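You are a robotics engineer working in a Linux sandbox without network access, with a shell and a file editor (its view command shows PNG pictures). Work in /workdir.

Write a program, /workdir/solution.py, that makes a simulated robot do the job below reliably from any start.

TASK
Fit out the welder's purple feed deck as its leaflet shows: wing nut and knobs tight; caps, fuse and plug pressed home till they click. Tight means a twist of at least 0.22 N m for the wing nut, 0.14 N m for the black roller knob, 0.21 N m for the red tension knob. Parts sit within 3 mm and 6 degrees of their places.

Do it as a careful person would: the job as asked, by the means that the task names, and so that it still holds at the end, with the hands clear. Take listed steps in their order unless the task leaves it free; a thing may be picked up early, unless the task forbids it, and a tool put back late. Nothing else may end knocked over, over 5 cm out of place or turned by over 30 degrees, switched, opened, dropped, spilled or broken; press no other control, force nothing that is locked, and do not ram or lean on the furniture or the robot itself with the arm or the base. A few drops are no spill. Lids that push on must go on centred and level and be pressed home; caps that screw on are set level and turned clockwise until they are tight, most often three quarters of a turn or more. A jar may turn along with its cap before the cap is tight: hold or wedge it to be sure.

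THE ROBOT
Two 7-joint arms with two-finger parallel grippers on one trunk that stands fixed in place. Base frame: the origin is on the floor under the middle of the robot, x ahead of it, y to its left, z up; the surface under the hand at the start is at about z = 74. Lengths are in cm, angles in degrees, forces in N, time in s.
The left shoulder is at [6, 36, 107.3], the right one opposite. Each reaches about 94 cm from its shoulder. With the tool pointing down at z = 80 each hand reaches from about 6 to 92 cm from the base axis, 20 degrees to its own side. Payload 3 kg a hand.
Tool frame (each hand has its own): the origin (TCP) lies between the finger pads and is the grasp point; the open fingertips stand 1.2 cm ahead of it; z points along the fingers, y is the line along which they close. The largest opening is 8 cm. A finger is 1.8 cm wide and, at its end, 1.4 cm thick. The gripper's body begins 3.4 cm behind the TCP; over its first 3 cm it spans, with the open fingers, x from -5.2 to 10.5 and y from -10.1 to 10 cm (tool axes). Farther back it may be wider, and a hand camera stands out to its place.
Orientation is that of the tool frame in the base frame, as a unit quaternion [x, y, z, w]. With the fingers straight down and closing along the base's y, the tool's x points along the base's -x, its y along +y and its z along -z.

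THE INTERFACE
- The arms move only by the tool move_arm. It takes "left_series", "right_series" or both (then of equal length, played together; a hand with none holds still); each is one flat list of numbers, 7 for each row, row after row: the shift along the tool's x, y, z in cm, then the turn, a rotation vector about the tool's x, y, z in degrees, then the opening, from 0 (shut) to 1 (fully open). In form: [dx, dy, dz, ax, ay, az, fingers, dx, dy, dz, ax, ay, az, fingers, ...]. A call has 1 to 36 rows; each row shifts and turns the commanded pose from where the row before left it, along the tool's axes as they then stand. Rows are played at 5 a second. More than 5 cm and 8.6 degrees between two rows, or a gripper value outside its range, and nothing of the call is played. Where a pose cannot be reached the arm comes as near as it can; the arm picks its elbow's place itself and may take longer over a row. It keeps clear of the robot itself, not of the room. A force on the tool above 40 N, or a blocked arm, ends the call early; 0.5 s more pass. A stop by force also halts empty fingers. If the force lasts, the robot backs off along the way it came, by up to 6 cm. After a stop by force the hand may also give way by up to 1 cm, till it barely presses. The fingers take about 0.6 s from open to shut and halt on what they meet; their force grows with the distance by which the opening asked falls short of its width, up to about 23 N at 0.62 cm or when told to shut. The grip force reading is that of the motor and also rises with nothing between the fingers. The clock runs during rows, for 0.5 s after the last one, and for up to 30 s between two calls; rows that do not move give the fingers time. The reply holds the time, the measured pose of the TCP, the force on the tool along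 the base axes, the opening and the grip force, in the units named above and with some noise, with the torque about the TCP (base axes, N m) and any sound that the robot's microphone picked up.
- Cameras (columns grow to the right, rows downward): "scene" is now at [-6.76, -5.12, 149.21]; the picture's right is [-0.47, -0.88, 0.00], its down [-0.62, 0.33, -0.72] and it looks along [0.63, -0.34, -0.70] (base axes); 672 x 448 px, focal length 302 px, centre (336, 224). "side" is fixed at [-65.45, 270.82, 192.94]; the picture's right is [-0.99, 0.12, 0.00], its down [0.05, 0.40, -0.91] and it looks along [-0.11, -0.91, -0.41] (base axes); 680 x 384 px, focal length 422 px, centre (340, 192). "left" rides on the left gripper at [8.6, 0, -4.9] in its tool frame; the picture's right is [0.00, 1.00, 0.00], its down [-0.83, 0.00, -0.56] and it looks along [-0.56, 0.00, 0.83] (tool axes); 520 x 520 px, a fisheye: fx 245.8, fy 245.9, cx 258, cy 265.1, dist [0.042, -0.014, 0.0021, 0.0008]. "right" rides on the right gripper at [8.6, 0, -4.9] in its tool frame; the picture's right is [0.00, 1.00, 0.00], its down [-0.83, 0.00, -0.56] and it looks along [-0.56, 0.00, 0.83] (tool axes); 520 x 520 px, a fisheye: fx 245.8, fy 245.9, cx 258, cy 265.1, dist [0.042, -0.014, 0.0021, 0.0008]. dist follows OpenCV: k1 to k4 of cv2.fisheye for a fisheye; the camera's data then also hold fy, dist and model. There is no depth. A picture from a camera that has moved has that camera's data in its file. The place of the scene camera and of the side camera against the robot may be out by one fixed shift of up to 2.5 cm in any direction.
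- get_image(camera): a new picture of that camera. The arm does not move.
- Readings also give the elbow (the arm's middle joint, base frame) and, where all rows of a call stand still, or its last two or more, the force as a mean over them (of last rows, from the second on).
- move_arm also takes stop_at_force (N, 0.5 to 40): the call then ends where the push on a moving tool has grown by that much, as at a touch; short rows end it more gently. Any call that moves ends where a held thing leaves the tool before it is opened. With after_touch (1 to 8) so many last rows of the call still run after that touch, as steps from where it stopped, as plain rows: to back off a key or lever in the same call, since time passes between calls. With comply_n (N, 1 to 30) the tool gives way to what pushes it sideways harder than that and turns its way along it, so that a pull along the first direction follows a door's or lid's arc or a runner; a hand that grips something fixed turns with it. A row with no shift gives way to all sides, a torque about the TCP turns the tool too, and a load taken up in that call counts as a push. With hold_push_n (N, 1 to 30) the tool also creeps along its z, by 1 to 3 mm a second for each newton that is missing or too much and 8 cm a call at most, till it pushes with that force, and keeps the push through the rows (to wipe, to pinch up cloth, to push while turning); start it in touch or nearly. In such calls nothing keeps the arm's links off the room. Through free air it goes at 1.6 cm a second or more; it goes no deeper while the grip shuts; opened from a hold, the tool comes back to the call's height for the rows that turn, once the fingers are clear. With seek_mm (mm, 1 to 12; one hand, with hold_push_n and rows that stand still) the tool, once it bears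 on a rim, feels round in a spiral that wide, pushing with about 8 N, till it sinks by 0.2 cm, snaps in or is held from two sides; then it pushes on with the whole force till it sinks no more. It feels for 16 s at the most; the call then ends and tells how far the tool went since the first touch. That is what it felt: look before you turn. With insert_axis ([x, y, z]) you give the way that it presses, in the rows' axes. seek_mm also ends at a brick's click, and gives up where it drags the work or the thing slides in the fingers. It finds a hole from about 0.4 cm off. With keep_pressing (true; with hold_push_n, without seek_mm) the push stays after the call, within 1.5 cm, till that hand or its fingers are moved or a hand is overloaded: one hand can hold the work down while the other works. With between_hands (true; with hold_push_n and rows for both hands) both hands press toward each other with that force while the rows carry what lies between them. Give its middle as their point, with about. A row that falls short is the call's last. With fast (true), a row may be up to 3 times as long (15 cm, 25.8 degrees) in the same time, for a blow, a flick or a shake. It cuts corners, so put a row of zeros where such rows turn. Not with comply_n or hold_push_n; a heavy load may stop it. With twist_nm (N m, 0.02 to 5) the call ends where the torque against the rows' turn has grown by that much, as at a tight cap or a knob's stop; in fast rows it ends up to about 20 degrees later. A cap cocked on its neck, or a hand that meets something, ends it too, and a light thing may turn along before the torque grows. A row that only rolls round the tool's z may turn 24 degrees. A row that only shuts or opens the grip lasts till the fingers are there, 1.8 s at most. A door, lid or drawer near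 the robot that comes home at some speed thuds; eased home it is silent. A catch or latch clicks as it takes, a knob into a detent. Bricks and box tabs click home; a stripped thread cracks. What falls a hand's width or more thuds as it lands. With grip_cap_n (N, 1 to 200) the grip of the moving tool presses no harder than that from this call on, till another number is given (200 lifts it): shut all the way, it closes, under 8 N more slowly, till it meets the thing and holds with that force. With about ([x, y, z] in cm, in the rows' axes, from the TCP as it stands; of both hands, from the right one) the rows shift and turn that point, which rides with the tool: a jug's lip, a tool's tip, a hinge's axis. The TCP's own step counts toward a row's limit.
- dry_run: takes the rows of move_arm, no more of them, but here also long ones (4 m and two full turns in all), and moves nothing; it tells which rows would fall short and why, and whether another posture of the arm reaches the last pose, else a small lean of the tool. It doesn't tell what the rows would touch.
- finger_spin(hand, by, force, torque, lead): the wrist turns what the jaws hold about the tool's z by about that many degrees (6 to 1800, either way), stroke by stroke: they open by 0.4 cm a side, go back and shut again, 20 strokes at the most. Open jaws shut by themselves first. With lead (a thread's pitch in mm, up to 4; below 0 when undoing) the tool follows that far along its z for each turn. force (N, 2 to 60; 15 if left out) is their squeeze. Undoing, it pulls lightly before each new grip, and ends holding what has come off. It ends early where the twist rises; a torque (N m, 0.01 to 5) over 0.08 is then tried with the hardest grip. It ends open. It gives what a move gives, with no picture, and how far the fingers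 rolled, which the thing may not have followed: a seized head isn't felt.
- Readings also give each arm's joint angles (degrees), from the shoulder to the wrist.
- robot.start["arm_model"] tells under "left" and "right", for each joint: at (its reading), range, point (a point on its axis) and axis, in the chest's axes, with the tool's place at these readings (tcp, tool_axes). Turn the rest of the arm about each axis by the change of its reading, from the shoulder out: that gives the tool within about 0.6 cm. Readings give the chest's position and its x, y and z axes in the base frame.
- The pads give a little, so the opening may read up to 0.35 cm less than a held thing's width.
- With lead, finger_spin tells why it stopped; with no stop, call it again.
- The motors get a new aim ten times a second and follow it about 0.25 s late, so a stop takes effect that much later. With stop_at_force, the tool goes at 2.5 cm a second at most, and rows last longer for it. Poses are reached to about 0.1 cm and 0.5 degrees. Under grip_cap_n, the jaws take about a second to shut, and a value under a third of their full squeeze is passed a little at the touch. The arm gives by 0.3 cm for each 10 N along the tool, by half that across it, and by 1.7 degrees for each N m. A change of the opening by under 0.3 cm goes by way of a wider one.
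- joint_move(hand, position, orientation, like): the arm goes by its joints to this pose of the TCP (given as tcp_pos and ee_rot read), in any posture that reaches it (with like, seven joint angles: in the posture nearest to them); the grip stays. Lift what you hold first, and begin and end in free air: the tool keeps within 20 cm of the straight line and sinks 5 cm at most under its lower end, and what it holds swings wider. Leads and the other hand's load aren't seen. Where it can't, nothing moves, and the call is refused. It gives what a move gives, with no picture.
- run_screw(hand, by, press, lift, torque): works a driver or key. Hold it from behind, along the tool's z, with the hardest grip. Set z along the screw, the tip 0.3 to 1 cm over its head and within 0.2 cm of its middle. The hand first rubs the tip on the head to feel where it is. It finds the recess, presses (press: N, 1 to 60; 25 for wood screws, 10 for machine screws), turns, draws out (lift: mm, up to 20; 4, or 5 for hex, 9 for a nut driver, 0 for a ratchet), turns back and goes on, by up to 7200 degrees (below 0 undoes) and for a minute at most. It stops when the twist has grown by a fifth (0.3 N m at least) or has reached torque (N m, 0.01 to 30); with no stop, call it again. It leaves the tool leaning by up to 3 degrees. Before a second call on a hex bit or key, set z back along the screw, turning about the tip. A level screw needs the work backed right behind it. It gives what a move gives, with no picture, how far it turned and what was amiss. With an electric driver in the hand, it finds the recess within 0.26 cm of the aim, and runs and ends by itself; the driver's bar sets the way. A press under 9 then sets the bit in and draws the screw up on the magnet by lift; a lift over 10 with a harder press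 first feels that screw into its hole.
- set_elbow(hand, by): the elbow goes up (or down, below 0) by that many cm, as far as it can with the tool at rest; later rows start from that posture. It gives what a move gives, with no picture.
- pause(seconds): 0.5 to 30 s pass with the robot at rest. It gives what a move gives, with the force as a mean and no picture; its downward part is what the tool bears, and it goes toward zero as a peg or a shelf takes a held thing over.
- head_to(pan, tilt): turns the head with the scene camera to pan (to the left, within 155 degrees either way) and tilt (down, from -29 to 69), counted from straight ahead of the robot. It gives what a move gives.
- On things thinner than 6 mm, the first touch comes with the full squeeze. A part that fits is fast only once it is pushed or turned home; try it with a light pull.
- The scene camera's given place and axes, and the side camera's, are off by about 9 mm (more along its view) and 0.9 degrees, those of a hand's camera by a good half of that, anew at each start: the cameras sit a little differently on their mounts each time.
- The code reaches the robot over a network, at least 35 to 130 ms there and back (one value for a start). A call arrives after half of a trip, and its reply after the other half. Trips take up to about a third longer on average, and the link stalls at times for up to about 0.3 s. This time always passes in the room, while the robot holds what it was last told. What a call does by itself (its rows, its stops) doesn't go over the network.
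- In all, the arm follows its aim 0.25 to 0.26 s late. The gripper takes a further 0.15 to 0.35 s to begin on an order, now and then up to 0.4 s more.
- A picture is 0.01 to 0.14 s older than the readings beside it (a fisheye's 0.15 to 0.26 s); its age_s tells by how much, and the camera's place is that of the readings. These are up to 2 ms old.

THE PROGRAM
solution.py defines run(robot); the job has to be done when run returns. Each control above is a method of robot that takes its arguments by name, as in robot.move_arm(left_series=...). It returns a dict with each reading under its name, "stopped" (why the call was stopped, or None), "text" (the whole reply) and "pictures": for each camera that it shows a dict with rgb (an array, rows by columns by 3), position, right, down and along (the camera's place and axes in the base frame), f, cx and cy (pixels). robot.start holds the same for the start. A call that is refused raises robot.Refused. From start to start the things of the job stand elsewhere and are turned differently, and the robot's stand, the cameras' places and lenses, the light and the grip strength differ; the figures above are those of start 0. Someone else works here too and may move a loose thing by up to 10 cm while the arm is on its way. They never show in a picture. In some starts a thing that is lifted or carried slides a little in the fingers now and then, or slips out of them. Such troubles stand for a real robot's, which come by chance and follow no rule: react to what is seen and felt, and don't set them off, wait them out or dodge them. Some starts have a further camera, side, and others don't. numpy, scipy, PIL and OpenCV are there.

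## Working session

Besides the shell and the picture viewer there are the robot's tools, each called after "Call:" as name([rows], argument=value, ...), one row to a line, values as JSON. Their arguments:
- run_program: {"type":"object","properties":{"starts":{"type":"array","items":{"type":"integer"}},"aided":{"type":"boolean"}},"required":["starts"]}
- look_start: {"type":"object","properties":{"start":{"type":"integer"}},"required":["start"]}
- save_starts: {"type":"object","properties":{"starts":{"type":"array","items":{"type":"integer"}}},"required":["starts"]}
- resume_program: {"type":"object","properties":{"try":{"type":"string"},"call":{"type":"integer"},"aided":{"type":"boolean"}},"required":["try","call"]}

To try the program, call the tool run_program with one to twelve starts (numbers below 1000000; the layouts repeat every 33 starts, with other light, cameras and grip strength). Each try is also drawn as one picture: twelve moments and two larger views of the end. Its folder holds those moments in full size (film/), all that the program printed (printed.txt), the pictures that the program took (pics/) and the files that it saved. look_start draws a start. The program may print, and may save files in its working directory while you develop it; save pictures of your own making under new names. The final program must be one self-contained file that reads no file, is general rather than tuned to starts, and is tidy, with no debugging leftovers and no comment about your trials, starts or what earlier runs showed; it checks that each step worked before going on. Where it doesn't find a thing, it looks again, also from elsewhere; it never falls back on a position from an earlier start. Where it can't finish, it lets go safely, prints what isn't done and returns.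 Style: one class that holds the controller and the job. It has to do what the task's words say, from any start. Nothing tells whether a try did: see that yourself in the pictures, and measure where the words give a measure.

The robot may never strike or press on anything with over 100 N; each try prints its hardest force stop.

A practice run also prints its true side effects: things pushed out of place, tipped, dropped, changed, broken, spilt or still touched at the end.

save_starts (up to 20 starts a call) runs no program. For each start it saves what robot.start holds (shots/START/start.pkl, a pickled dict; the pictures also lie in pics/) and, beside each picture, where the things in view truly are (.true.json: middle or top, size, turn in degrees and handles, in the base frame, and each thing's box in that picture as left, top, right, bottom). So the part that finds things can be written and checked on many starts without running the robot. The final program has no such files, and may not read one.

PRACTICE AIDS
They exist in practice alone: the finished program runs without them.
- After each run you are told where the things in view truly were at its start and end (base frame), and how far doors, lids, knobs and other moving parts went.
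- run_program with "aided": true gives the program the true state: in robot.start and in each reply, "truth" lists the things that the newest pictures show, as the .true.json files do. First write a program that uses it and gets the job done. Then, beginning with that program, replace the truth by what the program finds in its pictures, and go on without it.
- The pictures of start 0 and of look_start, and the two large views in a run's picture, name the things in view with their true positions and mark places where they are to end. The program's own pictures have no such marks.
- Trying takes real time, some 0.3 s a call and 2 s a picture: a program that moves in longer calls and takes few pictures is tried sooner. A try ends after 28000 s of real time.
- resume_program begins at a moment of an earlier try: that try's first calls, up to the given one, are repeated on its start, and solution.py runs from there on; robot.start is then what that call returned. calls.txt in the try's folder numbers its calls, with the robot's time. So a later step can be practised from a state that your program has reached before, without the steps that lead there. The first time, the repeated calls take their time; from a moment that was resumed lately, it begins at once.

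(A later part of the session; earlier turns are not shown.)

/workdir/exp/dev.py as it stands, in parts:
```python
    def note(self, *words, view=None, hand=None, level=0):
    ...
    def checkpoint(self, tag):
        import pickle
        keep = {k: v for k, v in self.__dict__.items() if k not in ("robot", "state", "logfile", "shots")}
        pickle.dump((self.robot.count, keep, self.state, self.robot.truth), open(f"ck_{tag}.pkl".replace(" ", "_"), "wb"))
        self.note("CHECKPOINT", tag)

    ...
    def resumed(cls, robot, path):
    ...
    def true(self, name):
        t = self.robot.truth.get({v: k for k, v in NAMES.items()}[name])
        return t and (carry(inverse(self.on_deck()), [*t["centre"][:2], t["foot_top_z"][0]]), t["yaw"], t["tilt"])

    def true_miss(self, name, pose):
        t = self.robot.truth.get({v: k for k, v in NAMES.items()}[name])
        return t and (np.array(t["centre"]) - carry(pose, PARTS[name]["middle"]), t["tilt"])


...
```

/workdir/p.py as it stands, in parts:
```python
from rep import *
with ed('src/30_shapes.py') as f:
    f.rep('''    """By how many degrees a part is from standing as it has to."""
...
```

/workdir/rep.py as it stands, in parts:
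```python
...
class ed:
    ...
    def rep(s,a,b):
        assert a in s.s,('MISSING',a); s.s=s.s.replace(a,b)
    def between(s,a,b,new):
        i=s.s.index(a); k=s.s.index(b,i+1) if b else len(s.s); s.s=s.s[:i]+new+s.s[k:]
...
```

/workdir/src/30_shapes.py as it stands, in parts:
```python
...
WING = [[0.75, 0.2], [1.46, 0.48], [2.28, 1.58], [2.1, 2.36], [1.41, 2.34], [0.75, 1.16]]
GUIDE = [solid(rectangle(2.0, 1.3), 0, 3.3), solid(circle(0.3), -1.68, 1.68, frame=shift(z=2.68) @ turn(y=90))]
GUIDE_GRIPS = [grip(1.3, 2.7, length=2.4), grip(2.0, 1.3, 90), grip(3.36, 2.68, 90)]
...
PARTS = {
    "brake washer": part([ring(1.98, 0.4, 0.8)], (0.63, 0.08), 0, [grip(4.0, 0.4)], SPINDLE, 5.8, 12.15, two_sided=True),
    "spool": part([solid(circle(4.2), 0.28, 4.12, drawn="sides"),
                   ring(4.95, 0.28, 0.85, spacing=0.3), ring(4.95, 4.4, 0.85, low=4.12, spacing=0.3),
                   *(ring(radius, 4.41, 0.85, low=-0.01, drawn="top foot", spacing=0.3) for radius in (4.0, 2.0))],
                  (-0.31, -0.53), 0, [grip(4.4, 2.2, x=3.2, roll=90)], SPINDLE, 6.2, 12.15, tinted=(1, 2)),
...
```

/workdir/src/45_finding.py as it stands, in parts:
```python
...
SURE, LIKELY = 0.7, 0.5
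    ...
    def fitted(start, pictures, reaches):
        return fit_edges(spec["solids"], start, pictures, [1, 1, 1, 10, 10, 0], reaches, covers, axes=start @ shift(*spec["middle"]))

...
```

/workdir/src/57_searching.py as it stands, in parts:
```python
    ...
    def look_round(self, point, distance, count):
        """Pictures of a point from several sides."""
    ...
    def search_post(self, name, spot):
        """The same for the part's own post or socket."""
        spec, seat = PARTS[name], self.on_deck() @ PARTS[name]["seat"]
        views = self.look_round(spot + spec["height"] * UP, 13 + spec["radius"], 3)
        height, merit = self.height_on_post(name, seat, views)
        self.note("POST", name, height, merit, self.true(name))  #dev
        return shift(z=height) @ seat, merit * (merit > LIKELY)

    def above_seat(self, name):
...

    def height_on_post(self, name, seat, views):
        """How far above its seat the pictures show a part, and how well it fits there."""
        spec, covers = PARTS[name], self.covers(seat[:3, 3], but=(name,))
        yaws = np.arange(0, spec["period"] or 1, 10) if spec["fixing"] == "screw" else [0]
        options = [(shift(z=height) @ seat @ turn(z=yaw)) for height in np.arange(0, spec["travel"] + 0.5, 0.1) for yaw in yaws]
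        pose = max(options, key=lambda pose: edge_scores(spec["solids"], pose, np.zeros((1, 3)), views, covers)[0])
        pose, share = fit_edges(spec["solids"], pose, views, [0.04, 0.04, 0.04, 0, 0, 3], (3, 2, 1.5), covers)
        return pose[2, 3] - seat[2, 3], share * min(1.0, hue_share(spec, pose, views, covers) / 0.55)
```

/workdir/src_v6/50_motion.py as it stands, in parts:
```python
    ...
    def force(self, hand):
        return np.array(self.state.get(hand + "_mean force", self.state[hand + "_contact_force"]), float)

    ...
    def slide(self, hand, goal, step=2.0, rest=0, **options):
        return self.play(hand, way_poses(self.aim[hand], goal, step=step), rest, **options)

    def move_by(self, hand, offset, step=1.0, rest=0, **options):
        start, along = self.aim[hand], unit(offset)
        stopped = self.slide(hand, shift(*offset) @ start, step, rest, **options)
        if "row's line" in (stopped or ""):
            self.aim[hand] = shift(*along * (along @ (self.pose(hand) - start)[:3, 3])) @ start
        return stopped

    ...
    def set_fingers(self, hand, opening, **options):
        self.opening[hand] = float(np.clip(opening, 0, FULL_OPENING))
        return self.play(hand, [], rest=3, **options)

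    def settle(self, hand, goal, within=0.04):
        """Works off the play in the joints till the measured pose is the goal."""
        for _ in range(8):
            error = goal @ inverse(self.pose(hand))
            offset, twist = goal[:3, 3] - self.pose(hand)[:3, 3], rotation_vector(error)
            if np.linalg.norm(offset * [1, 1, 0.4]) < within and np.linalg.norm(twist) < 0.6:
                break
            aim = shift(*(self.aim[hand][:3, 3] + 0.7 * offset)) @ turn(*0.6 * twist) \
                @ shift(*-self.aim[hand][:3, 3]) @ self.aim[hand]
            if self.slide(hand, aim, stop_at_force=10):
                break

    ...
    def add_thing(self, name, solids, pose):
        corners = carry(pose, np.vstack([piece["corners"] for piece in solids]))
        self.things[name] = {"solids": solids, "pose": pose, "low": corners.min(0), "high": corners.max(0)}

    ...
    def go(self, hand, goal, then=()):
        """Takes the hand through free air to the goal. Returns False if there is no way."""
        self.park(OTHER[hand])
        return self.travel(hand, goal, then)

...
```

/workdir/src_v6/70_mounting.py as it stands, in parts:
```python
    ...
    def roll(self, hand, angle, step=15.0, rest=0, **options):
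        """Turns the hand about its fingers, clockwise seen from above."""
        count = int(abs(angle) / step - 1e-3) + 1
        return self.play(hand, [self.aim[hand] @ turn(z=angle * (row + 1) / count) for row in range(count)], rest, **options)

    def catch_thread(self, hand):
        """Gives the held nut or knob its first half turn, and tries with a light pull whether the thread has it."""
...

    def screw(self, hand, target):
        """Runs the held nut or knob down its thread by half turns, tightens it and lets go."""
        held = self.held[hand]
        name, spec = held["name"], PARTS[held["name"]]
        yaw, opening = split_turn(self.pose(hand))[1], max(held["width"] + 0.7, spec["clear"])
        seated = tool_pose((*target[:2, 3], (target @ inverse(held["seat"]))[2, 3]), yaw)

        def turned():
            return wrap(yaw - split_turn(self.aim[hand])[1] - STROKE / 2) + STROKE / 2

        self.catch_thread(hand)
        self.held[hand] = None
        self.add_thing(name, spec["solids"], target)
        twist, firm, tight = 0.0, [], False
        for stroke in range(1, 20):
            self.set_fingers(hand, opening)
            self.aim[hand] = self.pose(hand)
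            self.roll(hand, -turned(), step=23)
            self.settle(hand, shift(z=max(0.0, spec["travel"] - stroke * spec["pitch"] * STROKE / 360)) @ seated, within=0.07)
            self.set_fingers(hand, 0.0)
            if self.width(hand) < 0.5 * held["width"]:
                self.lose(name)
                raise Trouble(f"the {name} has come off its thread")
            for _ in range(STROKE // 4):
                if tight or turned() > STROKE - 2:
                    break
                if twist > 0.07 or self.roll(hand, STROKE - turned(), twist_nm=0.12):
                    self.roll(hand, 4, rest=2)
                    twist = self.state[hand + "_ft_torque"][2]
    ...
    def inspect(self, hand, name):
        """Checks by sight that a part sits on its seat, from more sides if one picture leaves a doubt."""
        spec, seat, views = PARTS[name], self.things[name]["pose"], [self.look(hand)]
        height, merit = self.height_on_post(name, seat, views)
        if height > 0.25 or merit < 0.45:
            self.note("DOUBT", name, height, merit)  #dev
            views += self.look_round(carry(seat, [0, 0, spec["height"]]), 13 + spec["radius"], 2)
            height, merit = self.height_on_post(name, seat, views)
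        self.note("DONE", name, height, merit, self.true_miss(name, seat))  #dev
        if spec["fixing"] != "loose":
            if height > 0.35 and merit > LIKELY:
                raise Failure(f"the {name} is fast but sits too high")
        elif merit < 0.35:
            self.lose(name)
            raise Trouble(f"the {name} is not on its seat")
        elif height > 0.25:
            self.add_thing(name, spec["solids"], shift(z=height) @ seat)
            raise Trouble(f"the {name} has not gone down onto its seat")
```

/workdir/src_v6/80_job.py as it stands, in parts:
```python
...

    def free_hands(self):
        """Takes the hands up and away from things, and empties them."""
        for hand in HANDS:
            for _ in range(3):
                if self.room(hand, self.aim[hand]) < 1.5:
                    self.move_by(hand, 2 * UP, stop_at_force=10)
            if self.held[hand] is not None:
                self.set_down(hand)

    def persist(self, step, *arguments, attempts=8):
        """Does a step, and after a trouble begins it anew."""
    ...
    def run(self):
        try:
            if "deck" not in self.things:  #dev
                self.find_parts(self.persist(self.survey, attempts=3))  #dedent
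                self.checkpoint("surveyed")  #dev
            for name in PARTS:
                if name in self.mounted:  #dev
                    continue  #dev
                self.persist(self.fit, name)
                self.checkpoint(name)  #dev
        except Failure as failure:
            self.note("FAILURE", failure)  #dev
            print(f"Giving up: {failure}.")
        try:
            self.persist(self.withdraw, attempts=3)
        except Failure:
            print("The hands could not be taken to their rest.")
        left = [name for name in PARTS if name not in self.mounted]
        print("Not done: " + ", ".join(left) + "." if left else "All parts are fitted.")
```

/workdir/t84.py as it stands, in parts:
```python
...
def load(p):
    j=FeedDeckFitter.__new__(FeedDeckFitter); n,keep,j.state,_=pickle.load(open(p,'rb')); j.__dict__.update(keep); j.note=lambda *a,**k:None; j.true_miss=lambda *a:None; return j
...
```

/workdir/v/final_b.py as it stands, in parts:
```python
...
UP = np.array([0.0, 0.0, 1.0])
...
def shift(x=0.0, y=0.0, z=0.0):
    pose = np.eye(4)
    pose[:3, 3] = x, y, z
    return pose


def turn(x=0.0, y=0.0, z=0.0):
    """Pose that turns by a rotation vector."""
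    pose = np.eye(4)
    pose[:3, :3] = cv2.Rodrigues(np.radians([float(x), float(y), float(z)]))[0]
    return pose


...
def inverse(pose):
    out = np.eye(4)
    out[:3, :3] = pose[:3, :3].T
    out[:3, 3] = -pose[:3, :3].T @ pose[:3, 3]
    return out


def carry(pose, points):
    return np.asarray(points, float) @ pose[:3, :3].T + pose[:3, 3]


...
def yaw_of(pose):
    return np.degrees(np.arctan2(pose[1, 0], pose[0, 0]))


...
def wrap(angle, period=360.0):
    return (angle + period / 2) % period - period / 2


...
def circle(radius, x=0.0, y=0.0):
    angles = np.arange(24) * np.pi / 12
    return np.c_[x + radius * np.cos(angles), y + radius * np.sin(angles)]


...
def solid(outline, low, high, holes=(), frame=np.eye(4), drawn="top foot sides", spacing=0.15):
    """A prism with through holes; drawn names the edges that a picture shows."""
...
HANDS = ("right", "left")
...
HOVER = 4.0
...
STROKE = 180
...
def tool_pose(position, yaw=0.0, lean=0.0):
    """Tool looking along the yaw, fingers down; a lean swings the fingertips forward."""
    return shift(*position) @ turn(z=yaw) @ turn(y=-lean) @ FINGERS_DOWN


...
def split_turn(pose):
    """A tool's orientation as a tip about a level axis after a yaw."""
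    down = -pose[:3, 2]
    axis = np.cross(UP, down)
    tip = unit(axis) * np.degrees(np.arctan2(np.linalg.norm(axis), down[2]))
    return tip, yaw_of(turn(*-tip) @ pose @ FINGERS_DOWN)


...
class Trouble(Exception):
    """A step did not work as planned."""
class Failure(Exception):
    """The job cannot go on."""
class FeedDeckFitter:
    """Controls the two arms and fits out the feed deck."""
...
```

```bash
cd /workdir && sed -n 210,216p src/57_searching.py && python3 - <<'E'
from rep import *
with ed('src/30_shapes.py') as f:
    f.rep('''GUIDE = [solid(''','''WING_SWEEP = [solid(circle(radius), low, high) for radius, low, high in ((1.1, 0, 0.3), (2.1, 0.2, 0.8), (2.7, 0.7, 2.8))]
GUIDE = [solid(''')
with ed('src/50_motion.py') as f:
    f.rep('''        """Works off the play in the joints till the measured pose is the goal."""
        for _ in range(8):
''','''        """Works off the play in the joints till the measured pose is the goal, or the hand bears on something."""
        start = self.force(hand)
        for _ in range(8):
''')
    f.rep("if self.slide(hand, aim, stop_at_force=10):","if self.slide(hand, aim, stop_at_force=10) or np.linalg.norm(self.force(hand) - start) > 7:")
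with ed('src/57_searching.py') as f:
    f.rep('''        height, merit = self.height_on_post(name, seat, views)
        self.note("POST", name, height, merit, self.true(name))  #dev
        return shift(z=height) @ seat, merit * (merit > LIKELY)
''','''        pose, merit = self.pose_on_post(name, seat, views)
        self.note("POST", name, (pose - seat)[2, 3], merit, self.true(name))  #dev
        return pose, merit * (merit > LIKELY)
''')
    f.rep('''    def height_on_post(self, name, seat, views):
        """How far above its seat the pictures show a part, and how well it fits there."""''','''    def pose_on_post(self, name, seat, views):
        """The pose, on or over its seat, in which the pictures show a part; and how well it fits there."""''')
    f.rep("        return pose[2, 3] - seat[2, 3], share * min(","        return pose, share * min(")
with ed('src/70_mounting.py') as f:
    f.between('''    def screw(self, hand, target):''','''        twist, firm, tight = 0.0, [], False''','''    def screw(self, hand, target):
        """Screws the held nut or knob on."""
        name = self.held[hand]["name"]
        seated = tool_pose((*target[:2, 3], (target @ inverse(self.held[hand]["seat"]))[2, 3]), split_turn(self.pose(hand))[1])
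        self.catch_thread(hand)
        self.held[hand] = None
        self.add_thing(name, PARTS[name]["solids"], target)
        self.tighten(hand, name, seated, PARTS[name]["travel"])

    def tighten(self, hand, name, seated, height):
        """Runs a nut or knob down its thread from that height by half turns, tightens it and lets go.
        Once it is down, a half turn begins with the tool at seated."""
        spec, yaw = PARTS[name], split_turn(seated)[1]
        width = spec["grips"][0]["width"]
        opening = max(width + 0.7, spec["clear"])

        def turned():
            return wrap(yaw - split_turn(self.aim[hand])[1] - STROKE / 2) + STROKE / 2

''')
    f.rep('max(0.0, spec["travel"] - stroke * spec["pitch"]','max(0.0, height - stroke * spec["pitch"]')
    f.rep('if self.width(hand) < 0.5 * held["width"]:','if self.width(hand) < 0.5 * width:')
    f.between('''        height, merit = self.height_on_post(name, seat, views)
        if height > 0.25 or''','''        if spec["fixing"] != "loose":''','''        pose, merit = self.pose_on_post(name, seat, views)
        if (pose - seat)[2, 3] > 0.25 or merit < 0.45:
            self.note("DOUBT", name, (pose - seat)[2, 3], merit)  #dev
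            views += self.look_round(carry(seat, [0, 0, spec["height"]]), 13 + spec["radius"], 2)
            pose, merit = self.pose_on_post(name, seat, views)
        height = (pose - seat)[2, 3]
        self.note("DONE", name, height, merit, self.true_miss(name, seat))  #dev
''')
    f.rep('''                raise Failure(f"the {name} is fast but sits too high")
''','''                raise Failure(f"the {name} is fast but sits too high")
            if name == "wing nut":
                self.add_thing(name, WING_SWEEP, seat @ turn(z=yaw_of(pose) - yaw_of(seat)))
''')
    f.rep('''        """Checks by sight that a part sits on its seat, from more sides if one picture leaves a doubt."""''','''        """Checks by sight that a part sits on its seat, from more sides if one picture leaves a doubt.
        The wing nut is given a wide berth from then on, since a touch could turn it loose."""''')
with ed('src/80_job.py') as f:
    f.rep('''    def free_hands(self):''','''    def keep_tight(self):
        """Looks whether the wing nut has turned since it was tightened, and if so tightens it again."""
        name, spec, tight = "wing nut", PARTS["wing nut"], self.things["wing nut"]["pose"]
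        pose, merit = self.pose_on_post(name, tight, self.look_round(carry(tight, [0, 0, spec["height"]]), 15, 2))
        self.note("WINGS", yaw_of(tight), wrap(yaw_of(pose) - yaw_of(tight), 180), merit)  #dev
        if merit < 0.35:
            raise Trouble(f"the {name} is not to be made out")
        if abs(wrap(yaw_of(pose) - yaw_of(tight), 180)) < 3:
            return
        for hand, side in itertools.product(HANDS, (0, 180)):
            tool = tool_pose(carry(tight, spec["grips"][0]["frame"][:3, 3]) + 0.5 * UP, yaw_of(pose) + side)
            self.set_fingers(hand, spec["clear"])
            if self.go(hand, shift(z=HOVER) @ tool, [tool @ turn(z=angle) for angle in range(0, STROKE + 1, 15)]):
                self.move_by(hand, -HOVER * UP, step=0.25, stop_at_force=4)
                return self.tighten(hand, name, tool, 0.0)
        raise Trouble(f"no hand finds a way to the {name}")

    def free_hands(self):''')
    f.rep('''                self.checkpoint(name)  #dev
        except Failure as failure:
            self.note("FAILURE", failure)  #dev
            print(f"Giving up: {failure}.")
''','''                self.checkpoint(name)  #dev
            self.persist(self.keep_tight, attempts=3)
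            print("All parts are fitted.")
        except Failure as failure:
            self.note("FAILURE", failure)  #dev
            left = [name for name in PARTS if name not in self.mounted] or ["the last check of the wing nut"]
            print(f"Giving up: {failure}. Not done: {', '.join(left)}.")
''')
    f.rep('''        left = [name for name in PARTS if name not in self.mounted]
        print("Not done: " + ", ".join(left) + "." if left else "All parts are fitted.")
''','')
E
sed -n 113,160p src/70_mounting.py; grep -n "CHECKPOINT wing nut" runs/052_start139/log.txt
cat > exp/r11.py <<'E'


def run(robot):
    import glob, pickle
    def near(p):
        s = pickle.load(open(p, "rb"))[2]
        return abs(s["time"] - robot.start["time"]) / 100 + sum(np.abs(s[h + "_tcp_pos"] - np.array(robot.start[h + "_tcp_pos"])).sum() for h in HANDS)
    p = min([p for line in open("/workdir/resume.txt") for p in glob.glob("/workdir/runs/" + line.split()[0])], key=near); print(p, near(p))
    j = FeedDeckFitter.resumed(robot, p); j.state = robot.start
    pose = j.things["wing nut"]["pose"]
    j.add_thing("wing nut", WING_SWEEP, shift(*pose[:3, 3]) @ turn(z=-19.9))
    def show(tag):
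        t = j.state["right_ft_torque"][2]; j.robot.get_image(camera="right"); w = j.robot.truth.get("wing nut", {})
        print(tag, round(split_turn(j.pose("right"))[1], 1), w.get("yaw"), t, end=" | ")
    j.spy = lambda hand, name: show("")
    j.persist(j.keep_tight, attempts=3); show("\nafter")
    if "139" in p:
        j.move_by("right", -HOVER * UP, step=0.25, stop_at_force=4); j.set_fingers("right", 0.0); print()
        for k in range(3): j.roll("right", 3, rest=2); show("")
        print()
        for k in range(30):
            j.roll("right", -4, rest=2); show("")
        j.set_fingers("right", 5.6); j.move_by("right", HOVER * UP)
    print(j.heard)
E
printf '052_start139/ck_wing_nut.pkl\n052_start137/ck_plug.pkl\n' > resume.txt; ./build.sh exp/quiet.py exp/dev.py exp/r11.py
```

```text
        options = [(shift(z=height) @ seat @ turn(z=yaw)) for height in np.arange(0, spec["travel"] + 0.5, 0.1) for yaw in yaws]
        pose = max(options, key=lambda pose: edge_scores(spec["solids"], pose, np.zeros((1, 3)), views, covers)[0])
        pose, share = fit_edges(spec["solids"], pose, views, [0.04, 0.04, 0.04, 0, 0, 3], (3, 2, 1.5), covers)
        return pose[2, 3] - seat[2, 3], share * min(1.0, hue_share(spec, pose, views, covers) / 0.55)
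        raise Trouble(f"the thread does not take the {self.held[hand]['name']}")

    def screw(self, hand, target):
        """Screws the held nut or knob on."""
        name = self.held[hand]["name"]
        seated = tool_pose((*target[:2, 3], (target @ inverse(self.held[hand]["seat"]))[2, 3]), split_turn(self.pose(hand))[1])
        self.catch_thread(hand)
        self.held[hand] = None
        self.add_thing(name, PARTS[name]["solids"], target)
        self.tighten(hand, name, seated, PARTS[name]["travel"])

    def tighten(self, hand, name, seated, height):
        """Runs a nut or knob down its thread from that height by half turns, tightens it and lets go.
        Once it is down, a half turn begins with the tool at seated."""
        spec, yaw = PARTS[name], split_turn(seated)[1]
        width = spec["grips"][0]["width"]
        opening = max(width + 0.7, spec["clear"])

        def turned():
            return wrap(yaw - split_turn(self.aim[hand])[1] - STROKE / 2) + STROKE / 2

        twist, firm, tight = 0.0, [], False
        for stroke in range(1, 20):
            self.set_fingers(hand, opening)
            self.aim[hand] = self.pose(hand)
            self.roll(hand, -turned(), step=23)
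            self.settle(hand, shift(z=max(0.0, height - stroke * spec["pitch"] * STROKE / 360)) @ seated, within=0.07)
            self.set_fingers(hand, 0.0)
            if self.width(hand) < 0.5 * width:
                self.lose(name)
                raise Trouble(f"the {name} has come off its thread")
            for _ in range(STROKE // 4):
                if tight or turned() > STROKE - 2:
                    break
                if twist > 0.07 or self.roll(hand, STROKE - turned(), twist_nm=0.12):
                    self.roll(hand, 4, rest=2)
                    twist = self.state[hand + "_ft_torque"][2]
                    self.tell(hand, "  twist", turned())  #dev
                    self.spy(hand, name)  #dev
                    if firm or twist > 1.25 * spec["torque"]:
                        firm.append(twist)
                    tight = twist > 1.7 * spec["torque"] or len(firm) > 12 and sorted(firm)[-3] > 1.25 * spec["torque"]
            self.tell(hand, "stroke", stroke)  #dev
            if tight:
                break
        self.set_fingers(hand, opening)
        self.move_by(hand, HOVER * UP, step=0.7)
        if not tight:
169:[357] 573.9 CHECKPOINT wing nut
```

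```bash
cd /workdir; cat resume.txt 2>/dev/null; cat exp/r11.py; cat src/70_mounting.py
```

```text
052_start139/ck_wing_nut.pkl
052_start137/ck_plug.pkl


def run(robot):
    import glob, pickle
    def near(p):
        s = pickle.load(open(p, "rb"))[2]
        return abs(s["time"] - robot.start["time"]) / 100 + sum(np.abs(s[h + "_tcp_pos"] - np.array(robot.start[h + "_tcp_pos"])).sum() for h in HANDS)
    p = min([p for line in open("/workdir/resume.txt") for p in glob.glob("/workdir/runs/" + line.split()[0])], key=near); print(p, near(p))
    j = FeedDeckFitter.resumed(robot, p); j.state = robot.start
    pose = j.things["wing nut"]["pose"]
    j.add_thing("wing nut", WING_SWEEP, shift(*pose[:3, 3]) @ turn(z=-19.9))
    def show(tag):
        t = j.state["right_ft_torque"][2]; j.robot.get_image(camera="right"); w = j.robot.truth.get("wing nut", {})
        print(tag, round(split_turn(j.pose("right"))[1], 1), w.get("yaw"), t, end=" | ")
    j.spy = lambda hand, name: show("")
    j.persist(j.keep_tight, attempts=3); show("\nafter")
    if "139" in p:
        j.move_by("right", -HOVER * UP, step=0.25, stop_at_force=4); j.set_fingers("right", 0.0); print()
        for k in range(3): j.roll("right", 3, rest=2); show("")
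        print()
        for k in range(30):
            j.roll("right", -4, rest=2); show("")
        j.set_fingers("right", 5.6); j.move_by("right", HOVER * UP)
    print(j.heard)

    # ---- Putting a part on the deck ----

    def track_deck(self, hand, view):
        """Follows the deck, which stands loose, if the picture has it a little off. Returns whether it shows the deck."""
        deck = self.on_deck()
        covers = self.covers(deck[:3, 3], but=("deck",), reach=18)
        covers.append((PARTS[self.held[hand]["name"]]["solids"], view["tool"] @ self.held[hand]["seen"]))
        pose, share = fit_edges(DECK, deck, [view], [0.3, 0.3, 0, 0, 0, 1], (8, 5, 3, 2, 1.5), covers)
        self.note("deck seen off", (pose - deck)[:2, 3], yaw_of(pose) - yaw_of(deck), share)  #dev
        if share > 0.5 and gap(pose, deck)[0] + 0.15 * gap(pose, deck)[1] > 0.1:
            self.move_deck(pose)
        return share > 0.35

    def move_deck(self, pose):
        moved = pose @ inverse(self.on_deck())
        for name in ("deck", *self.mounted):
            self.add_thing(name, self.things[name]["solids"], moved @ self.things[name]["pose"])

    def approach(self, hand):
        """Takes the held part over its place and has a look at both. Returns the way in which it is to be seated."""
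        held = self.held[hand]
        name, spec = held["name"], PARTS[held["name"]]
        for again in (False, True):
            for seating in (seating for need in (0.06, -0.06) for seating in itertools.islice(self.seatings(hand, held, need), 8)):
                tool = seating["tool"]
                stroke = [tool @ turn(z=angle) for angle in range(0, STROKE + 1, 15) if spec["fixing"] == "screw"]
                if self.go(hand, shift(z=spec["travel"] + 1.5 + 1.5 * (name == "spool")) @ tool,
                           [shift(z=seating["short"]) @ tool, *stroke]):
                    break
            else:
                self.spurned.append(held["tool"])
                raise Trouble(f"the {hand} hand finds no way to the place of the {name}")
            self.note("seating", seating["short"], split_turn(seating["tool"])[1])  #dev
            view = self.look(hand)
            self.check_hold(hand, view)
            if self.track_deck(hand, view) or again:
                return seating
            view = self.look_at(hand, self.on_deck(0, 0, 13.5)[:3, 3], 24, steep=70)
            deck = view and spot_deck(view)
            if deck is not None and gap(deck, self.on_deck())[0] > 0.4:
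                self.move_deck(deck)

    def insert(self, hand):
        """Brings the held part onto its post or into its socket. Returns the pose that it has when it is home."""
        held = self.held[hand]
        name, spec = held["name"], PARTS[held["name"]]
        seating, screwed = self.approach(hand), spec["fixing"] == "screw"
        seeks = seating["short"] <= 1 and not screwed
        if seeks and spec["period"]:
            tries = [(0, 0, steps * min(4.5, 9 / spec["radius"])) for steps in (1, -1, 2, -2)]
        else:
            tries = [(x, y, 0) for x, y in (circle(0.35)[::6] if seeks else (*circle(0.13)[::4], *circle(0.26)[1::2]))]

        def tool_at(height, x=0.0, y=0.0, yaw=0.0):
            return shift(x, y, height) @ self.on_deck() @ seating["place"] @ turn(z=yaw) @ inverse(held["seat"])

        def height():
            return self.pose(hand)[2, 3] - tool_at(0)[2, 3]

        def goes_on():
            bottom = seating["short"] - 0.1 if seating["short"] else -0.5
            touched = self.feel(hand, (bottom - height()) * UP, force=4 if screwed else 7)
            self.tell(hand, "down", touched, "height", height(), "of", spec["travel"])  #dev
            if not touched or height() < spec["travel"] + (0.3 if screwed else -0.25):
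                return True
            if not seeks:
                return False
            self.play(hand, [], rest=5, hold_push_n=2, seek_mm=2.5, insert_axis=(-self.aim[hand][2, :3]).tolist())
            self.tell(hand, "SEEK", "height", height())  #dev
            return height() < spec["travel"] - 0.25

        entry = spec["travel"] + 0.35
        for number, offset in enumerate([(), (), *tries]):
            if number in (1, 8):
                self.move_by(hand, 1.2 * UP)
                view, entry = self.look(hand), spec["travel"] + 0.35
                self.check_hold(hand, view)
                self.track_deck(hand, view)
            self.slide(hand, tool_at(max(entry, height()), *offset), step=0.5)
            if height() < entry + 0.2 or not self.move_by(hand, (entry - height()) * UP, step=0.25, stop_at_force=7):
                self.settle(hand, tool_at(entry, *offset), within=0.03)
                self.tell(hand, "over", offset, (inverse(self.on_deck() @ seating["place"]) @ self.held_pose(hand))[:3, 3])  #dev
                if goes_on():
                    if seeks and height() < seating["short"] - 0.2:
                        self.move_by(hand, (seating["short"] - height()) * UP)
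                    return self.on_deck() @ seating["place"]
            entry = max(entry, height() + 0.3)
            self.move_by(hand, (entry - height()) * UP)
        raise Trouble(f"the {name} does not go onto its place")

    def roll(self, hand, angle, step=15.0, rest=0, **options):
        """Turns the hand about its fingers, clockwise seen from above."""
        count = int(abs(angle) / step - 1e-3) + 1
        return self.play(hand, [self.aim[hand] @ turn(z=angle * (row + 1) / count) for row in range(count)], rest, **options)

    def catch_thread(self, hand):
        """Gives the held nut or knob its first half turn, and tries with a light pull whether the thread has it."""
        start = self.pose(hand)
        for x, y in ((0, 0), *circle(0.1)[::6], (0, 0)):
            self.roll(hand, STROKE, step=12, hold_push_n=4)
            self.tell(hand, "first stroke")  #dev
            low = self.pose(hand)[2, 3]
            self.move_by(hand, 0.55 * UP, step=0.15, rest=2)
            self.tell(hand, "pull")  #dev
            if self.pose(hand)[2, 3] < low + 0.17:
                self.move_by(hand, -0.4 * UP)
                return
            self.roll(hand, -STROKE, step=20)
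            self.settle(hand, shift(x, y, 0.35) @ start, within=0.03)
            self.feel(hand, -0.9 * UP, force=4)
        self.move_by(hand, UP)
        raise Trouble(f"the thread does not take the {self.held[hand]['name']}")

    def screw(self, hand, target):
        """Screws the held nut or knob on."""
        name = self.held[hand]["name"]
        seated = tool_pose((*target[:2, 3], (target @ inverse(self.held[hand]["seat"]))[2, 3]), split_turn(self.pose(hand))[1])
        self.catch_thread(hand)
        self.held[hand] = None
        self.add_thing(name, PARTS[name]["solids"], target)
        self.tighten(hand, name, seated, PARTS[name]["travel"])

    def tighten(self, hand, name, seated, height):
        """Runs a nut or knob down its thread from that height by half turns, tightens it and lets go.
        Once it is down, a half turn begins with the tool at seated."""
        spec, yaw = PARTS[name], split_turn(seated)[1]
        width = spec["grips"][0]["width"]
        opening = max(width + 0.7, spec["clear"])

        def turned():
            return wrap(yaw - split_turn(self.aim[hand])[1] - STROKE / 2) + STROKE / 2

        twist, firm, tight = 0.0, [], False
        for stroke in range(1, 20):
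            self.set_fingers(hand, opening)
            self.aim[hand] = self.pose(hand)
            self.roll(hand, -turned(), step=23)
            self.settle(hand, shift(z=max(0.0, height - stroke * spec["pitch"] * STROKE / 360)) @ seated, within=0.07)
            self.set_fingers(hand, 0.0)
            if self.width(hand) < 0.5 * width:
                self.lose(name)
                raise Trouble(f"the {name} has come off its thread")
            for _ in range(STROKE // 4):
                if tight or turned() > STROKE - 2:
                    break
                if twist > 0.07 or self.roll(hand, STROKE - turned(), twist_nm=0.12):
                    self.roll(hand, 4, rest=2)
                    twist = self.state[hand + "_ft_torque"][2]
                    self.tell(hand, "  twist", turned())  #dev
                    self.spy(hand, name)  #dev
                    if firm or twist > 1.25 * spec["torque"]:
                        firm.append(twist)
                    tight = twist > 1.7 * spec["torque"] or len(firm) > 12 and sorted(firm)[-3] > 1.25 * spec["torque"]
            self.tell(hand, "stroke", stroke)  #dev
            if tight:
                break
        self.set_fingers(hand, opening)
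        self.move_by(hand, HOVER * UP, step=0.7)
        if not tight:
            raise Failure(f"the {name} does not get tight")

    def press(self, hand, name):
        """Presses a part that sits on its place home with the shut fingertips."""
        spec = PARTS[name]
        top = carry(self.things[name]["pose"], [0, 0, spec["height"] + FINGERTIP])
        above = spec["travel"] + 0.3
        tools = [tool_pose(top, split_turn(self.aim[hand])[1] + yaw) for yaw in (0, 90, -90, 45, -45, 135, -135, 180)]
        self.set_fingers(hand, 0.0)
        if not any(self.hand_slack(tool, 0, (name,)) > 0.15 and self.go(hand, shift(z=above + 1) @ tool, [tool]) for tool in tools):
            raise Trouble(f"the {hand} hand finds no way to press the {name}")
        self.settle(hand, shift(*top + above * UP - self.aim[hand][:3, 3]) @ self.aim[hand], within=0.1)
        for force in (20, 30):
            self.feel(hand, (top[2] - self.pose(hand)[2, 3] - 0.04 * force - 0.3) * UP, force)
            proud = self.pose(hand)[2, 3] - top[2]
            self.tell(hand, "press", proud, self.heard)  #dev
            if self.heard and proud < 0.25:
                break
        self.move_by(hand, HOVER * UP)
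        if abs(proud) > (0.25 if self.heard else 0.1):
            self.lose(name)
            raise Trouble(f"the {name} does not click home")

    def inspect(self, hand, name):
        """Checks by sight that a part sits on its seat, from more sides if one picture leaves a doubt.
        The wing nut is given a wide berth from then on, since a touch could turn it loose."""
        spec, seat, views = PARTS[name], self.things[name]["pose"], [self.look(hand)]
        pose, merit = self.pose_on_post(name, seat, views)
        if (pose - seat)[2, 3] > 0.25 or merit < 0.45:
            self.note("DOUBT", name, (pose - seat)[2, 3], merit)  #dev
            views += self.look_round(carry(seat, [0, 0, spec["height"]]), 13 + spec["radius"], 2)
            pose, merit = self.pose_on_post(name, seat, views)
        height = (pose - seat)[2, 3]
        self.note("DONE", name, height, merit, self.true_miss(name, seat))  #dev
        if spec["fixing"] != "loose":
            if height > 0.35 and merit > LIKELY:
                raise Failure(f"the {name} is fast but sits too high")
            if name == "wing nut":
                self.add_thing(name, WING_SWEEP, seat @ turn(z=yaw_of(pose) - yaw_of(seat)))
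        elif merit < 0.35:
            self.lose(name)
            raise Trouble(f"the {name} is not on its seat")
        elif height > 0.25:
            self.add_thing(name, spec["solids"], shift(z=height) @ seat)
            raise Trouble(f"the {name} has not gone down onto its seat")
```

```bash
cd /workdir; cat src/80_job.py; cat final.sh; wc -l src/*.py
```

```text
    # ---- The job ----

    def in_the_way(self, name):
        """A grasp for one of the loose parts that keep the hands from this one; None if it is not they that do."""
        loose = {other: self.things.pop(other) for other in PARTS
                 if other in self.things and other not in (name, "spool", *self.mounted)}
        grasp = self.any_grasp(name)
        self.things.update(loose)
        if grasp is None:
            return None
        hand = placed(grasp["tool"], hand_points(grasp["opening"]))
        room = {other: (clearance(thing["solids"], thing["pose"], hand[:, :3]) - hand[:, 3]).min() for other, thing in loose.items()}
        return next(filter(None, (self.any_grasp(other) for other in sorted(room, key=room.get) if room[other] < 1)), None)

    def fetch(self, name):
        """Gets the part into a hand from which it can go onto the deck, if need be by first moving it,
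        or what stands in its way, elsewhere. Returns that hand; None if the part is found on its seat."""
        for _ in range(8):
            if name not in self.things:
                self.search(name)
            if self.above_seat(name) < 0.25 and PARTS[name]["fixing"] != "screw":
                return None
            tipping = name == "spool" and self.best_tipping()
            if tipping:
                self.tip_up(*tipping)
                continue
            grasp = self.direct_grasp(name)
            if grasp is not None:
                self.take(grasp)
                return grasp["hand"]
            grasp = self.any_grasp(name) or self.in_the_way(name)
            if grasp is not None:
                self.take(grasp)
                self.set_down(grasp["hand"])
                self.search(grasp["name"])
                continue
            sweep = self.best_sweep(name)
            if sweep is None:
                self.lose(name)
                self.spurned.clear()
                raise Trouble(f"no hand gets round the {name}")
            self.drag(name, **sweep)
        raise Trouble(f"the {name} cannot be brought upright")

    def fit(self, name):
        spec = PARTS[name]
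        hand = self.fetch(name)
        self.heard.clear()
        if hand is None:
            hand = "right"
        elif spec["fixing"] == "screw":
            self.screw(hand, self.insert(hand))
        else:
            self.let_go(hand, self.insert(hand))
        if spec["fixing"] == "click":
            self.press(hand, name)
        self.inspect(hand, name)
        self.mounted.append(name)

    def keep_tight(self):
        """Looks whether the wing nut has turned since it was tightened, and if so tightens it again."""
        name, spec, tight = "wing nut", PARTS["wing nut"], self.things["wing nut"]["pose"]
        pose, merit = self.pose_on_post(name, tight, self.look_round(carry(tight, [0, 0, spec["height"]]), 15, 2))
        self.note("WINGS", yaw_of(tight), wrap(yaw_of(pose) - yaw_of(tight), 180), merit)  #dev
        if merit < 0.35:
            raise Trouble(f"the {name} is not to be made out")
        if abs(wrap(yaw_of(pose) - yaw_of(tight), 180)) < 3:
            return
        for hand, side in itertools.product(HANDS, (0, 180)):
            tool = tool_pose(carry(tight, spec["grips"][0]["frame"][:3, 3]) + 0.5 * UP, yaw_of(pose) + side)
            self.set_fingers(hand, spec["clear"])
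            if self.go(hand, shift(z=HOVER) @ tool, [tool @ turn(z=angle) for angle in range(0, STROKE + 1, 15)]):
                self.move_by(hand, -HOVER * UP, step=0.25, stop_at_force=4)
                return self.tighten(hand, name, tool, 0.0)
        raise Trouble(f"no hand finds a way to the {name}")

    def free_hands(self):
        """Takes the hands up and away from things, and empties them."""
        for hand in HANDS:
            for _ in range(3):
                if self.room(hand, self.aim[hand]) < 1.5:
                    self.move_by(hand, 2 * UP, stop_at_force=10)
            if self.held[hand] is not None:
                self.set_down(hand)

    def persist(self, step, *arguments, attempts=8):
        """Does a step, and after a trouble begins it anew."""
        self.bumps = 0
        for attempt in range(attempts):
            try:
                if attempt:
                    self.free_hands()
                return step(*arguments)
            except (Trouble, self.robot.Refused) as trouble:
                self.note("TROUBLE", trouble)  #dev
                print(f"Trying again: {trouble}.")
        raise Failure("the troubles do not end")

    def withdraw(self):
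        self.free_hands()
        for hand in HANDS:
            self.park(hand)

    def run(self):
        try:
            if "deck" not in self.things:  #dev
                self.find_parts(self.persist(self.survey, attempts=3))  #dedent
                self.checkpoint("surveyed")  #dev
            for name in PARTS:
                if name in self.mounted:  #dev
                    continue  #dev
                self.persist(self.fit, name)
                self.checkpoint(name)  #dev
            self.persist(self.keep_tight, attempts=3)
            print("All parts are fitted.")
        except Failure as failure:
            self.note("FAILURE", failure)  #dev
            left = [name for name in PARTS if name not in self.mounted] or ["the last check of the wing nut"]
            print(f"Giving up: {failure}. Not done: {', '.join(left)}.")
        try:
            self.persist(self.withdraw, attempts=3)
        except Failure:
            print("The hands could not be taken to their rest.")
#!/bin/bash
# final.sh [out]: the tidy program without development aids
cd /workdir; out=${1:-solution.py}
cat src/[1-8]*.py | grep -v '#dev$' | sed -E 's/^    (.*)  #dedent$/\1/; s/ as refusal:  #refused/:/' > $out
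cat >> $out <<'EOT'


def run(robot):
    FeedDeckFitter(robot).run()
EOT
python3 -m py_compile $out
   231 src/10_geometry.py
   182 src/20_robot.py
   143 src/30_shapes.py
   205 src/40_vision.py
   214 src/45_finding.py
    36 src/49_class.py
   327 src/50_motion.py
   134 src/55_looking.py
   213 src/57_searching.py
   125 src/60_handling.py
   274 src/65_fitting.py
   205 src/70_mounting.py
   124 src/80_job.py
  2413 total
```

Call:
resume_program(try="052_start137", call=1105, aided=true)

```text
start 137: the program ran to its end; ended at 1854 s after 33 calls; force stops 1, the hardest at 40 N; side effects: none; picture: runs/053_start137/film.png
truly, at the start (base frame, cm): brake washer middle [53.2, 8.5, 75.5], turned -90.0 degrees; blue wire spool middle [59.3, 4.5, 79.5], turned -90.0 degrees; spool washer middle [52.6, 0.6, 75.5], turned -88.0 degrees; spool collar middle [68.3, -1.7, 74.7], turned -123.0 degrees; drive roller middle [43.4, -16.1, 74.6], turned -126.0 degrees; inlet guide middle [32.6, -33.5, 75.6], turned -88.0 degrees; outlet guide middle [68.9, -55.3, 75.6], turned -64.0 degrees; pressure arm middle [65.3, -42.2, 75.3], turned -19.0 degrees; idler bearing middle [76.5, -47.3, 74.4], turned -135.0 degrees; wing nut middle [39.9, 8.6, 75.2], turned -148.0 degrees; black roller knob middle [38.9, -49.5, 74.9], turned 118.0 degrees; yellow bearing cap middle [45.2, -34.5, 74.6], turned -142.0 degrees; green pivot cap middle [40.0, -42.6, 74.6], turned 32.0 degrees; red tension knob middle [73.9, -34.1, 75.3], turned -177.0 degrees; orange fuse middle [87.0, -40.2, 75.3], turned 99.0 degrees; polarity plug middle [50.7, -48.2, 75.8], turned 58.0 degrees
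truly, at the end (base frame, cm): brake washer middle [60.2, -12.8, 80.0], turned 165.0 degrees; blue wire spool middle [60.2, -12.7, 82.4], turned 0.0 degrees; spool washer middle [60.2, -12.8, 84.8], turned -148.0 degrees; spool collar middle [60.2, -12.8, 85.7], turned -129.0 degrees; drive roller middle [58.5, -28.5, 80.6], turned -90.0 degrees; inlet guide middle [60.0, -24.5, 79.6], turned -90.0 degrees; outlet guide middle [60.1, -32.3, 79.6], turned 90.0 degrees; pressure arm middle [62.0, -28.5, 80.5], turned -90.0 degrees; idler bearing middle [61.3, -28.5, 80.6], turned -134.0 degrees; wing nut middle [60.2, -12.8, 87.6], turned -15.0 degrees; black roller knob middle [58.5, -28.5, 82.1], turned -152.0 degrees; yellow bearing cap middle [61.4, -28.5, 81.7], turned -127.0 degrees; green pivot cap middle [62.5, -23.5, 80.9], turned 30.0 degrees; red tension knob middle [62.5, -33.5, 81.5], turned -70.0 degrees; orange fuse middle [53.3, -24.8, 79.3], turned -90.0 degrees; polarity plug middle [53.3, -31.4, 80.0], turned 90.0 degrees
/workdir/runs/052_start137/ck_plug.pkl 0.041000000000011166
 158.8 2.0 0.09 |  154.8 -1.0 0.15 |  150.8 -4.0 0.16 |  146.9 -6.0 0.15 |  142.8 -8.0 0.24 |  139.0 -11.0 0.29 |  135.1 -15.0 0.38 | 
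after 134.5 -15.0 0.0 | ['heard: snap']
```

```bash
cd /workdir; grep -n -i "stopp" runs/053_start137/calls.txt | grep -v -i "touch\|twist" | head -5; tail -40 runs/053_start137/calls.txt | cut -c1-150; grep -n "WINGS\|BUMP\|bump" runs/053_start137/log.txt runs/052_start137/log.txt | head
```

```text
1099 1802.1 s move_arm
1100 1803.0 s move_arm
1101 1803.8 s move_arm
1102 1808.5 s move_arm
1103 1810.0 s move_arm
1104 1810.8 s move_arm
1105 1810.9 s get_image
1106 1814.6 s move_arm
1107 1815.4 s move_arm
1108 1815.5 s get_image
1109 1817.3 s move_arm
1110 1818.1 s move_arm
1111 1818.2 s get_image
1112 1822.2 s move_arm
1113 1823.5 s move_arm
1114 1827.8 s move_arm
1115 1831.2 s move_arm
1116 1835.2 s move_arm
1117 1836.4 s move_arm
1118 1837.2 s move_arm
1119 1837.9 s move_arm
1120 1839.9 s move_arm
1121 1841.4 s move_arm
1122 1842.6 s move_arm
1123 1842.7 s get_image
1124 1843.9 s move_arm
1125 1843.9 s get_image
1126 1845.2 s move_arm
1127 1845.2 s get_image
1128 1846.4 s move_arm
1129 1846.5 s get_image
1130 1847.7 s move_arm
1131 1847.8 s get_image
1132 1849.0 s move_arm
1133 1849.1 s get_image
1134 1850.3 s move_arm
1135 1850.3 s get_image
1136 1852.1 s move_arm
1137 1853.9 s move_arm
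1138 1854.0 s get_image
runs/053_start137/log.txt:3:[1111] 1818.1 WINGS -19.90 48.05 0.72
```

Call:
resume_program(try="052_start139", call=357, aided=true)

```text
start 139: the program ran to its end; ended at 660 s after 99 calls; force stops 0; side effects: none; picture: runs/054_start139/film.png
truly, at the start (base frame, cm): brake washer middle [52.8, 8.1, 75.5], turned -89.0 degrees; blue wire spool middle [59.3, 4.5, 79.5], turned -90.0 degrees; spool washer middle [53.3, 2.2, 75.5], turned -90.0 degrees; spool collar middle [75.2, -28.4, 74.7], turned 46.0 degrees; drive roller middle [42.5, -17.5, 74.6], turned 156.0 degrees; inlet guide middle [75.6, -45.6, 75.6], turned -86.0 degrees; outlet guide middle [83.0, -56.7, 75.6], turned -113.0 degrees; pressure arm middle [38.9, -26.7, 75.3], turned 3.0 degrees; idler bearing middle [73.5, -35.9, 74.4], turned -45.0 degrees; wing nut middle [78.5, 4.5, 75.2], turned 54.0 degrees; black roller knob middle [41.0, -43.2, 74.9], turned -140.0 degrees; yellow bearing cap middle [65.0, -58.1, 74.6], turned 12.0 degrees; green pivot cap middle [47.0, -53.4, 74.6], turned -77.0 degrees; red tension knob middle [54.1, -44.9, 75.3], turned -102.0 degrees; orange fuse middle [46.4, -38.3, 75.3], turned 123.0 degrees; polarity plug middle [78.3, -51.1, 75.8], turned -177.0 degrees
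truly, at the end (base frame, cm): brake washer middle [60.1, -12.8, 80.0], turned 166.0 degrees; blue wire spool middle [60.1, -12.7, 82.4], turned -2.0 degrees; spool washer middle [60.1, -12.7, 84.8], turned -13.0 degrees; spool collar middle [60.1, -12.7, 85.7], turned 61.0 degrees; drive roller middle [42.5, -17.5, 74.6], turned 156.0 degrees; inlet guide middle [75.6, -45.6, 75.6], turned -86.0 degrees; outlet guide middle [83.0, -56.7, 75.6], turned -113.0 degrees; pressure arm middle [38.9, -26.7, 75.3], turned 3.0 degrees; idler bearing middle [73.5, -35.9, 74.4], turned -45.0 degrees; wing nut middle [60.1, -12.7, 87.6], turned 38.0 degrees; black roller knob middle [41.0, -43.2, 74.9], turned -140.0 degrees; yellow bearing cap middle [65.0, -58.1, 74.6], turned 12.0 degrees; green pivot cap middle [47.0, -53.4, 74.6], turned -77.0 degrees; red tension knob middle [54.1, -44.9, 75.3], turned -102.0 degrees; orange fuse middle [46.4, -38.3, 75.3], turned 123.0 degrees; polarity plug middle [78.3, -51.1, 75.8], turned -177.0 degrees
/workdir/runs/052_start139/ck_wing_nut.pkl 0.07000000000000028
 167.3 -8.0 0.05 |  143.8 -13.0 0.13 |  140.1 -13.0 0.27 |  136.4 -14.0 0.46 | 
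after 135.3 -14.0 0.04 | 
 133.7 -15.0 0.63 |  130.7 -18.0 0.62 |  127.7 -20.0 0.75 | 
 130.7 -20.0 0.24 |  134.6 -20.0 -0.01 |  138.1 -20.0 -0.09 |  141.9 -20.0 -0.23 |  146.1 -20.0 -0.24 |  150.2 -20.0 -0.24 |  154.2 -20.0 -0.18 |  158.3 -19.0 -0.11 |  162.4 -19.0 -0.12 |  166.3 -19.0 -0.04 |  170.5 -19.0 0.04 |  174.7 -19.0 0.05 |  178.4 -19.0 0.06 |  -177.7 -19.0 0.01 |  -173.7 -19.0 -0.1 |  -170.1 -19.0 -0.25 |  -166.6 -17.0 -0.6 |  -162.3 -13.0 -0.5 |  -158.2 -9.0 -0.45 |  -153.9 -5.0 -0.42 |  -150.2 0.0 -0.34 |  -146.0 4.0 -0.26 |  -141.7 9.0 -0.18 |  -137.8 13.0 -0.17 |  -133.6 18.0 -0.12 |  -129.7 22.0 -0.08 |  -125.7 26.0 -0.08 |  -121.7 30.0 -0.02 |  -117.7 34.0 -0.06 |  -113.6 38.0 -0.01 | []
```

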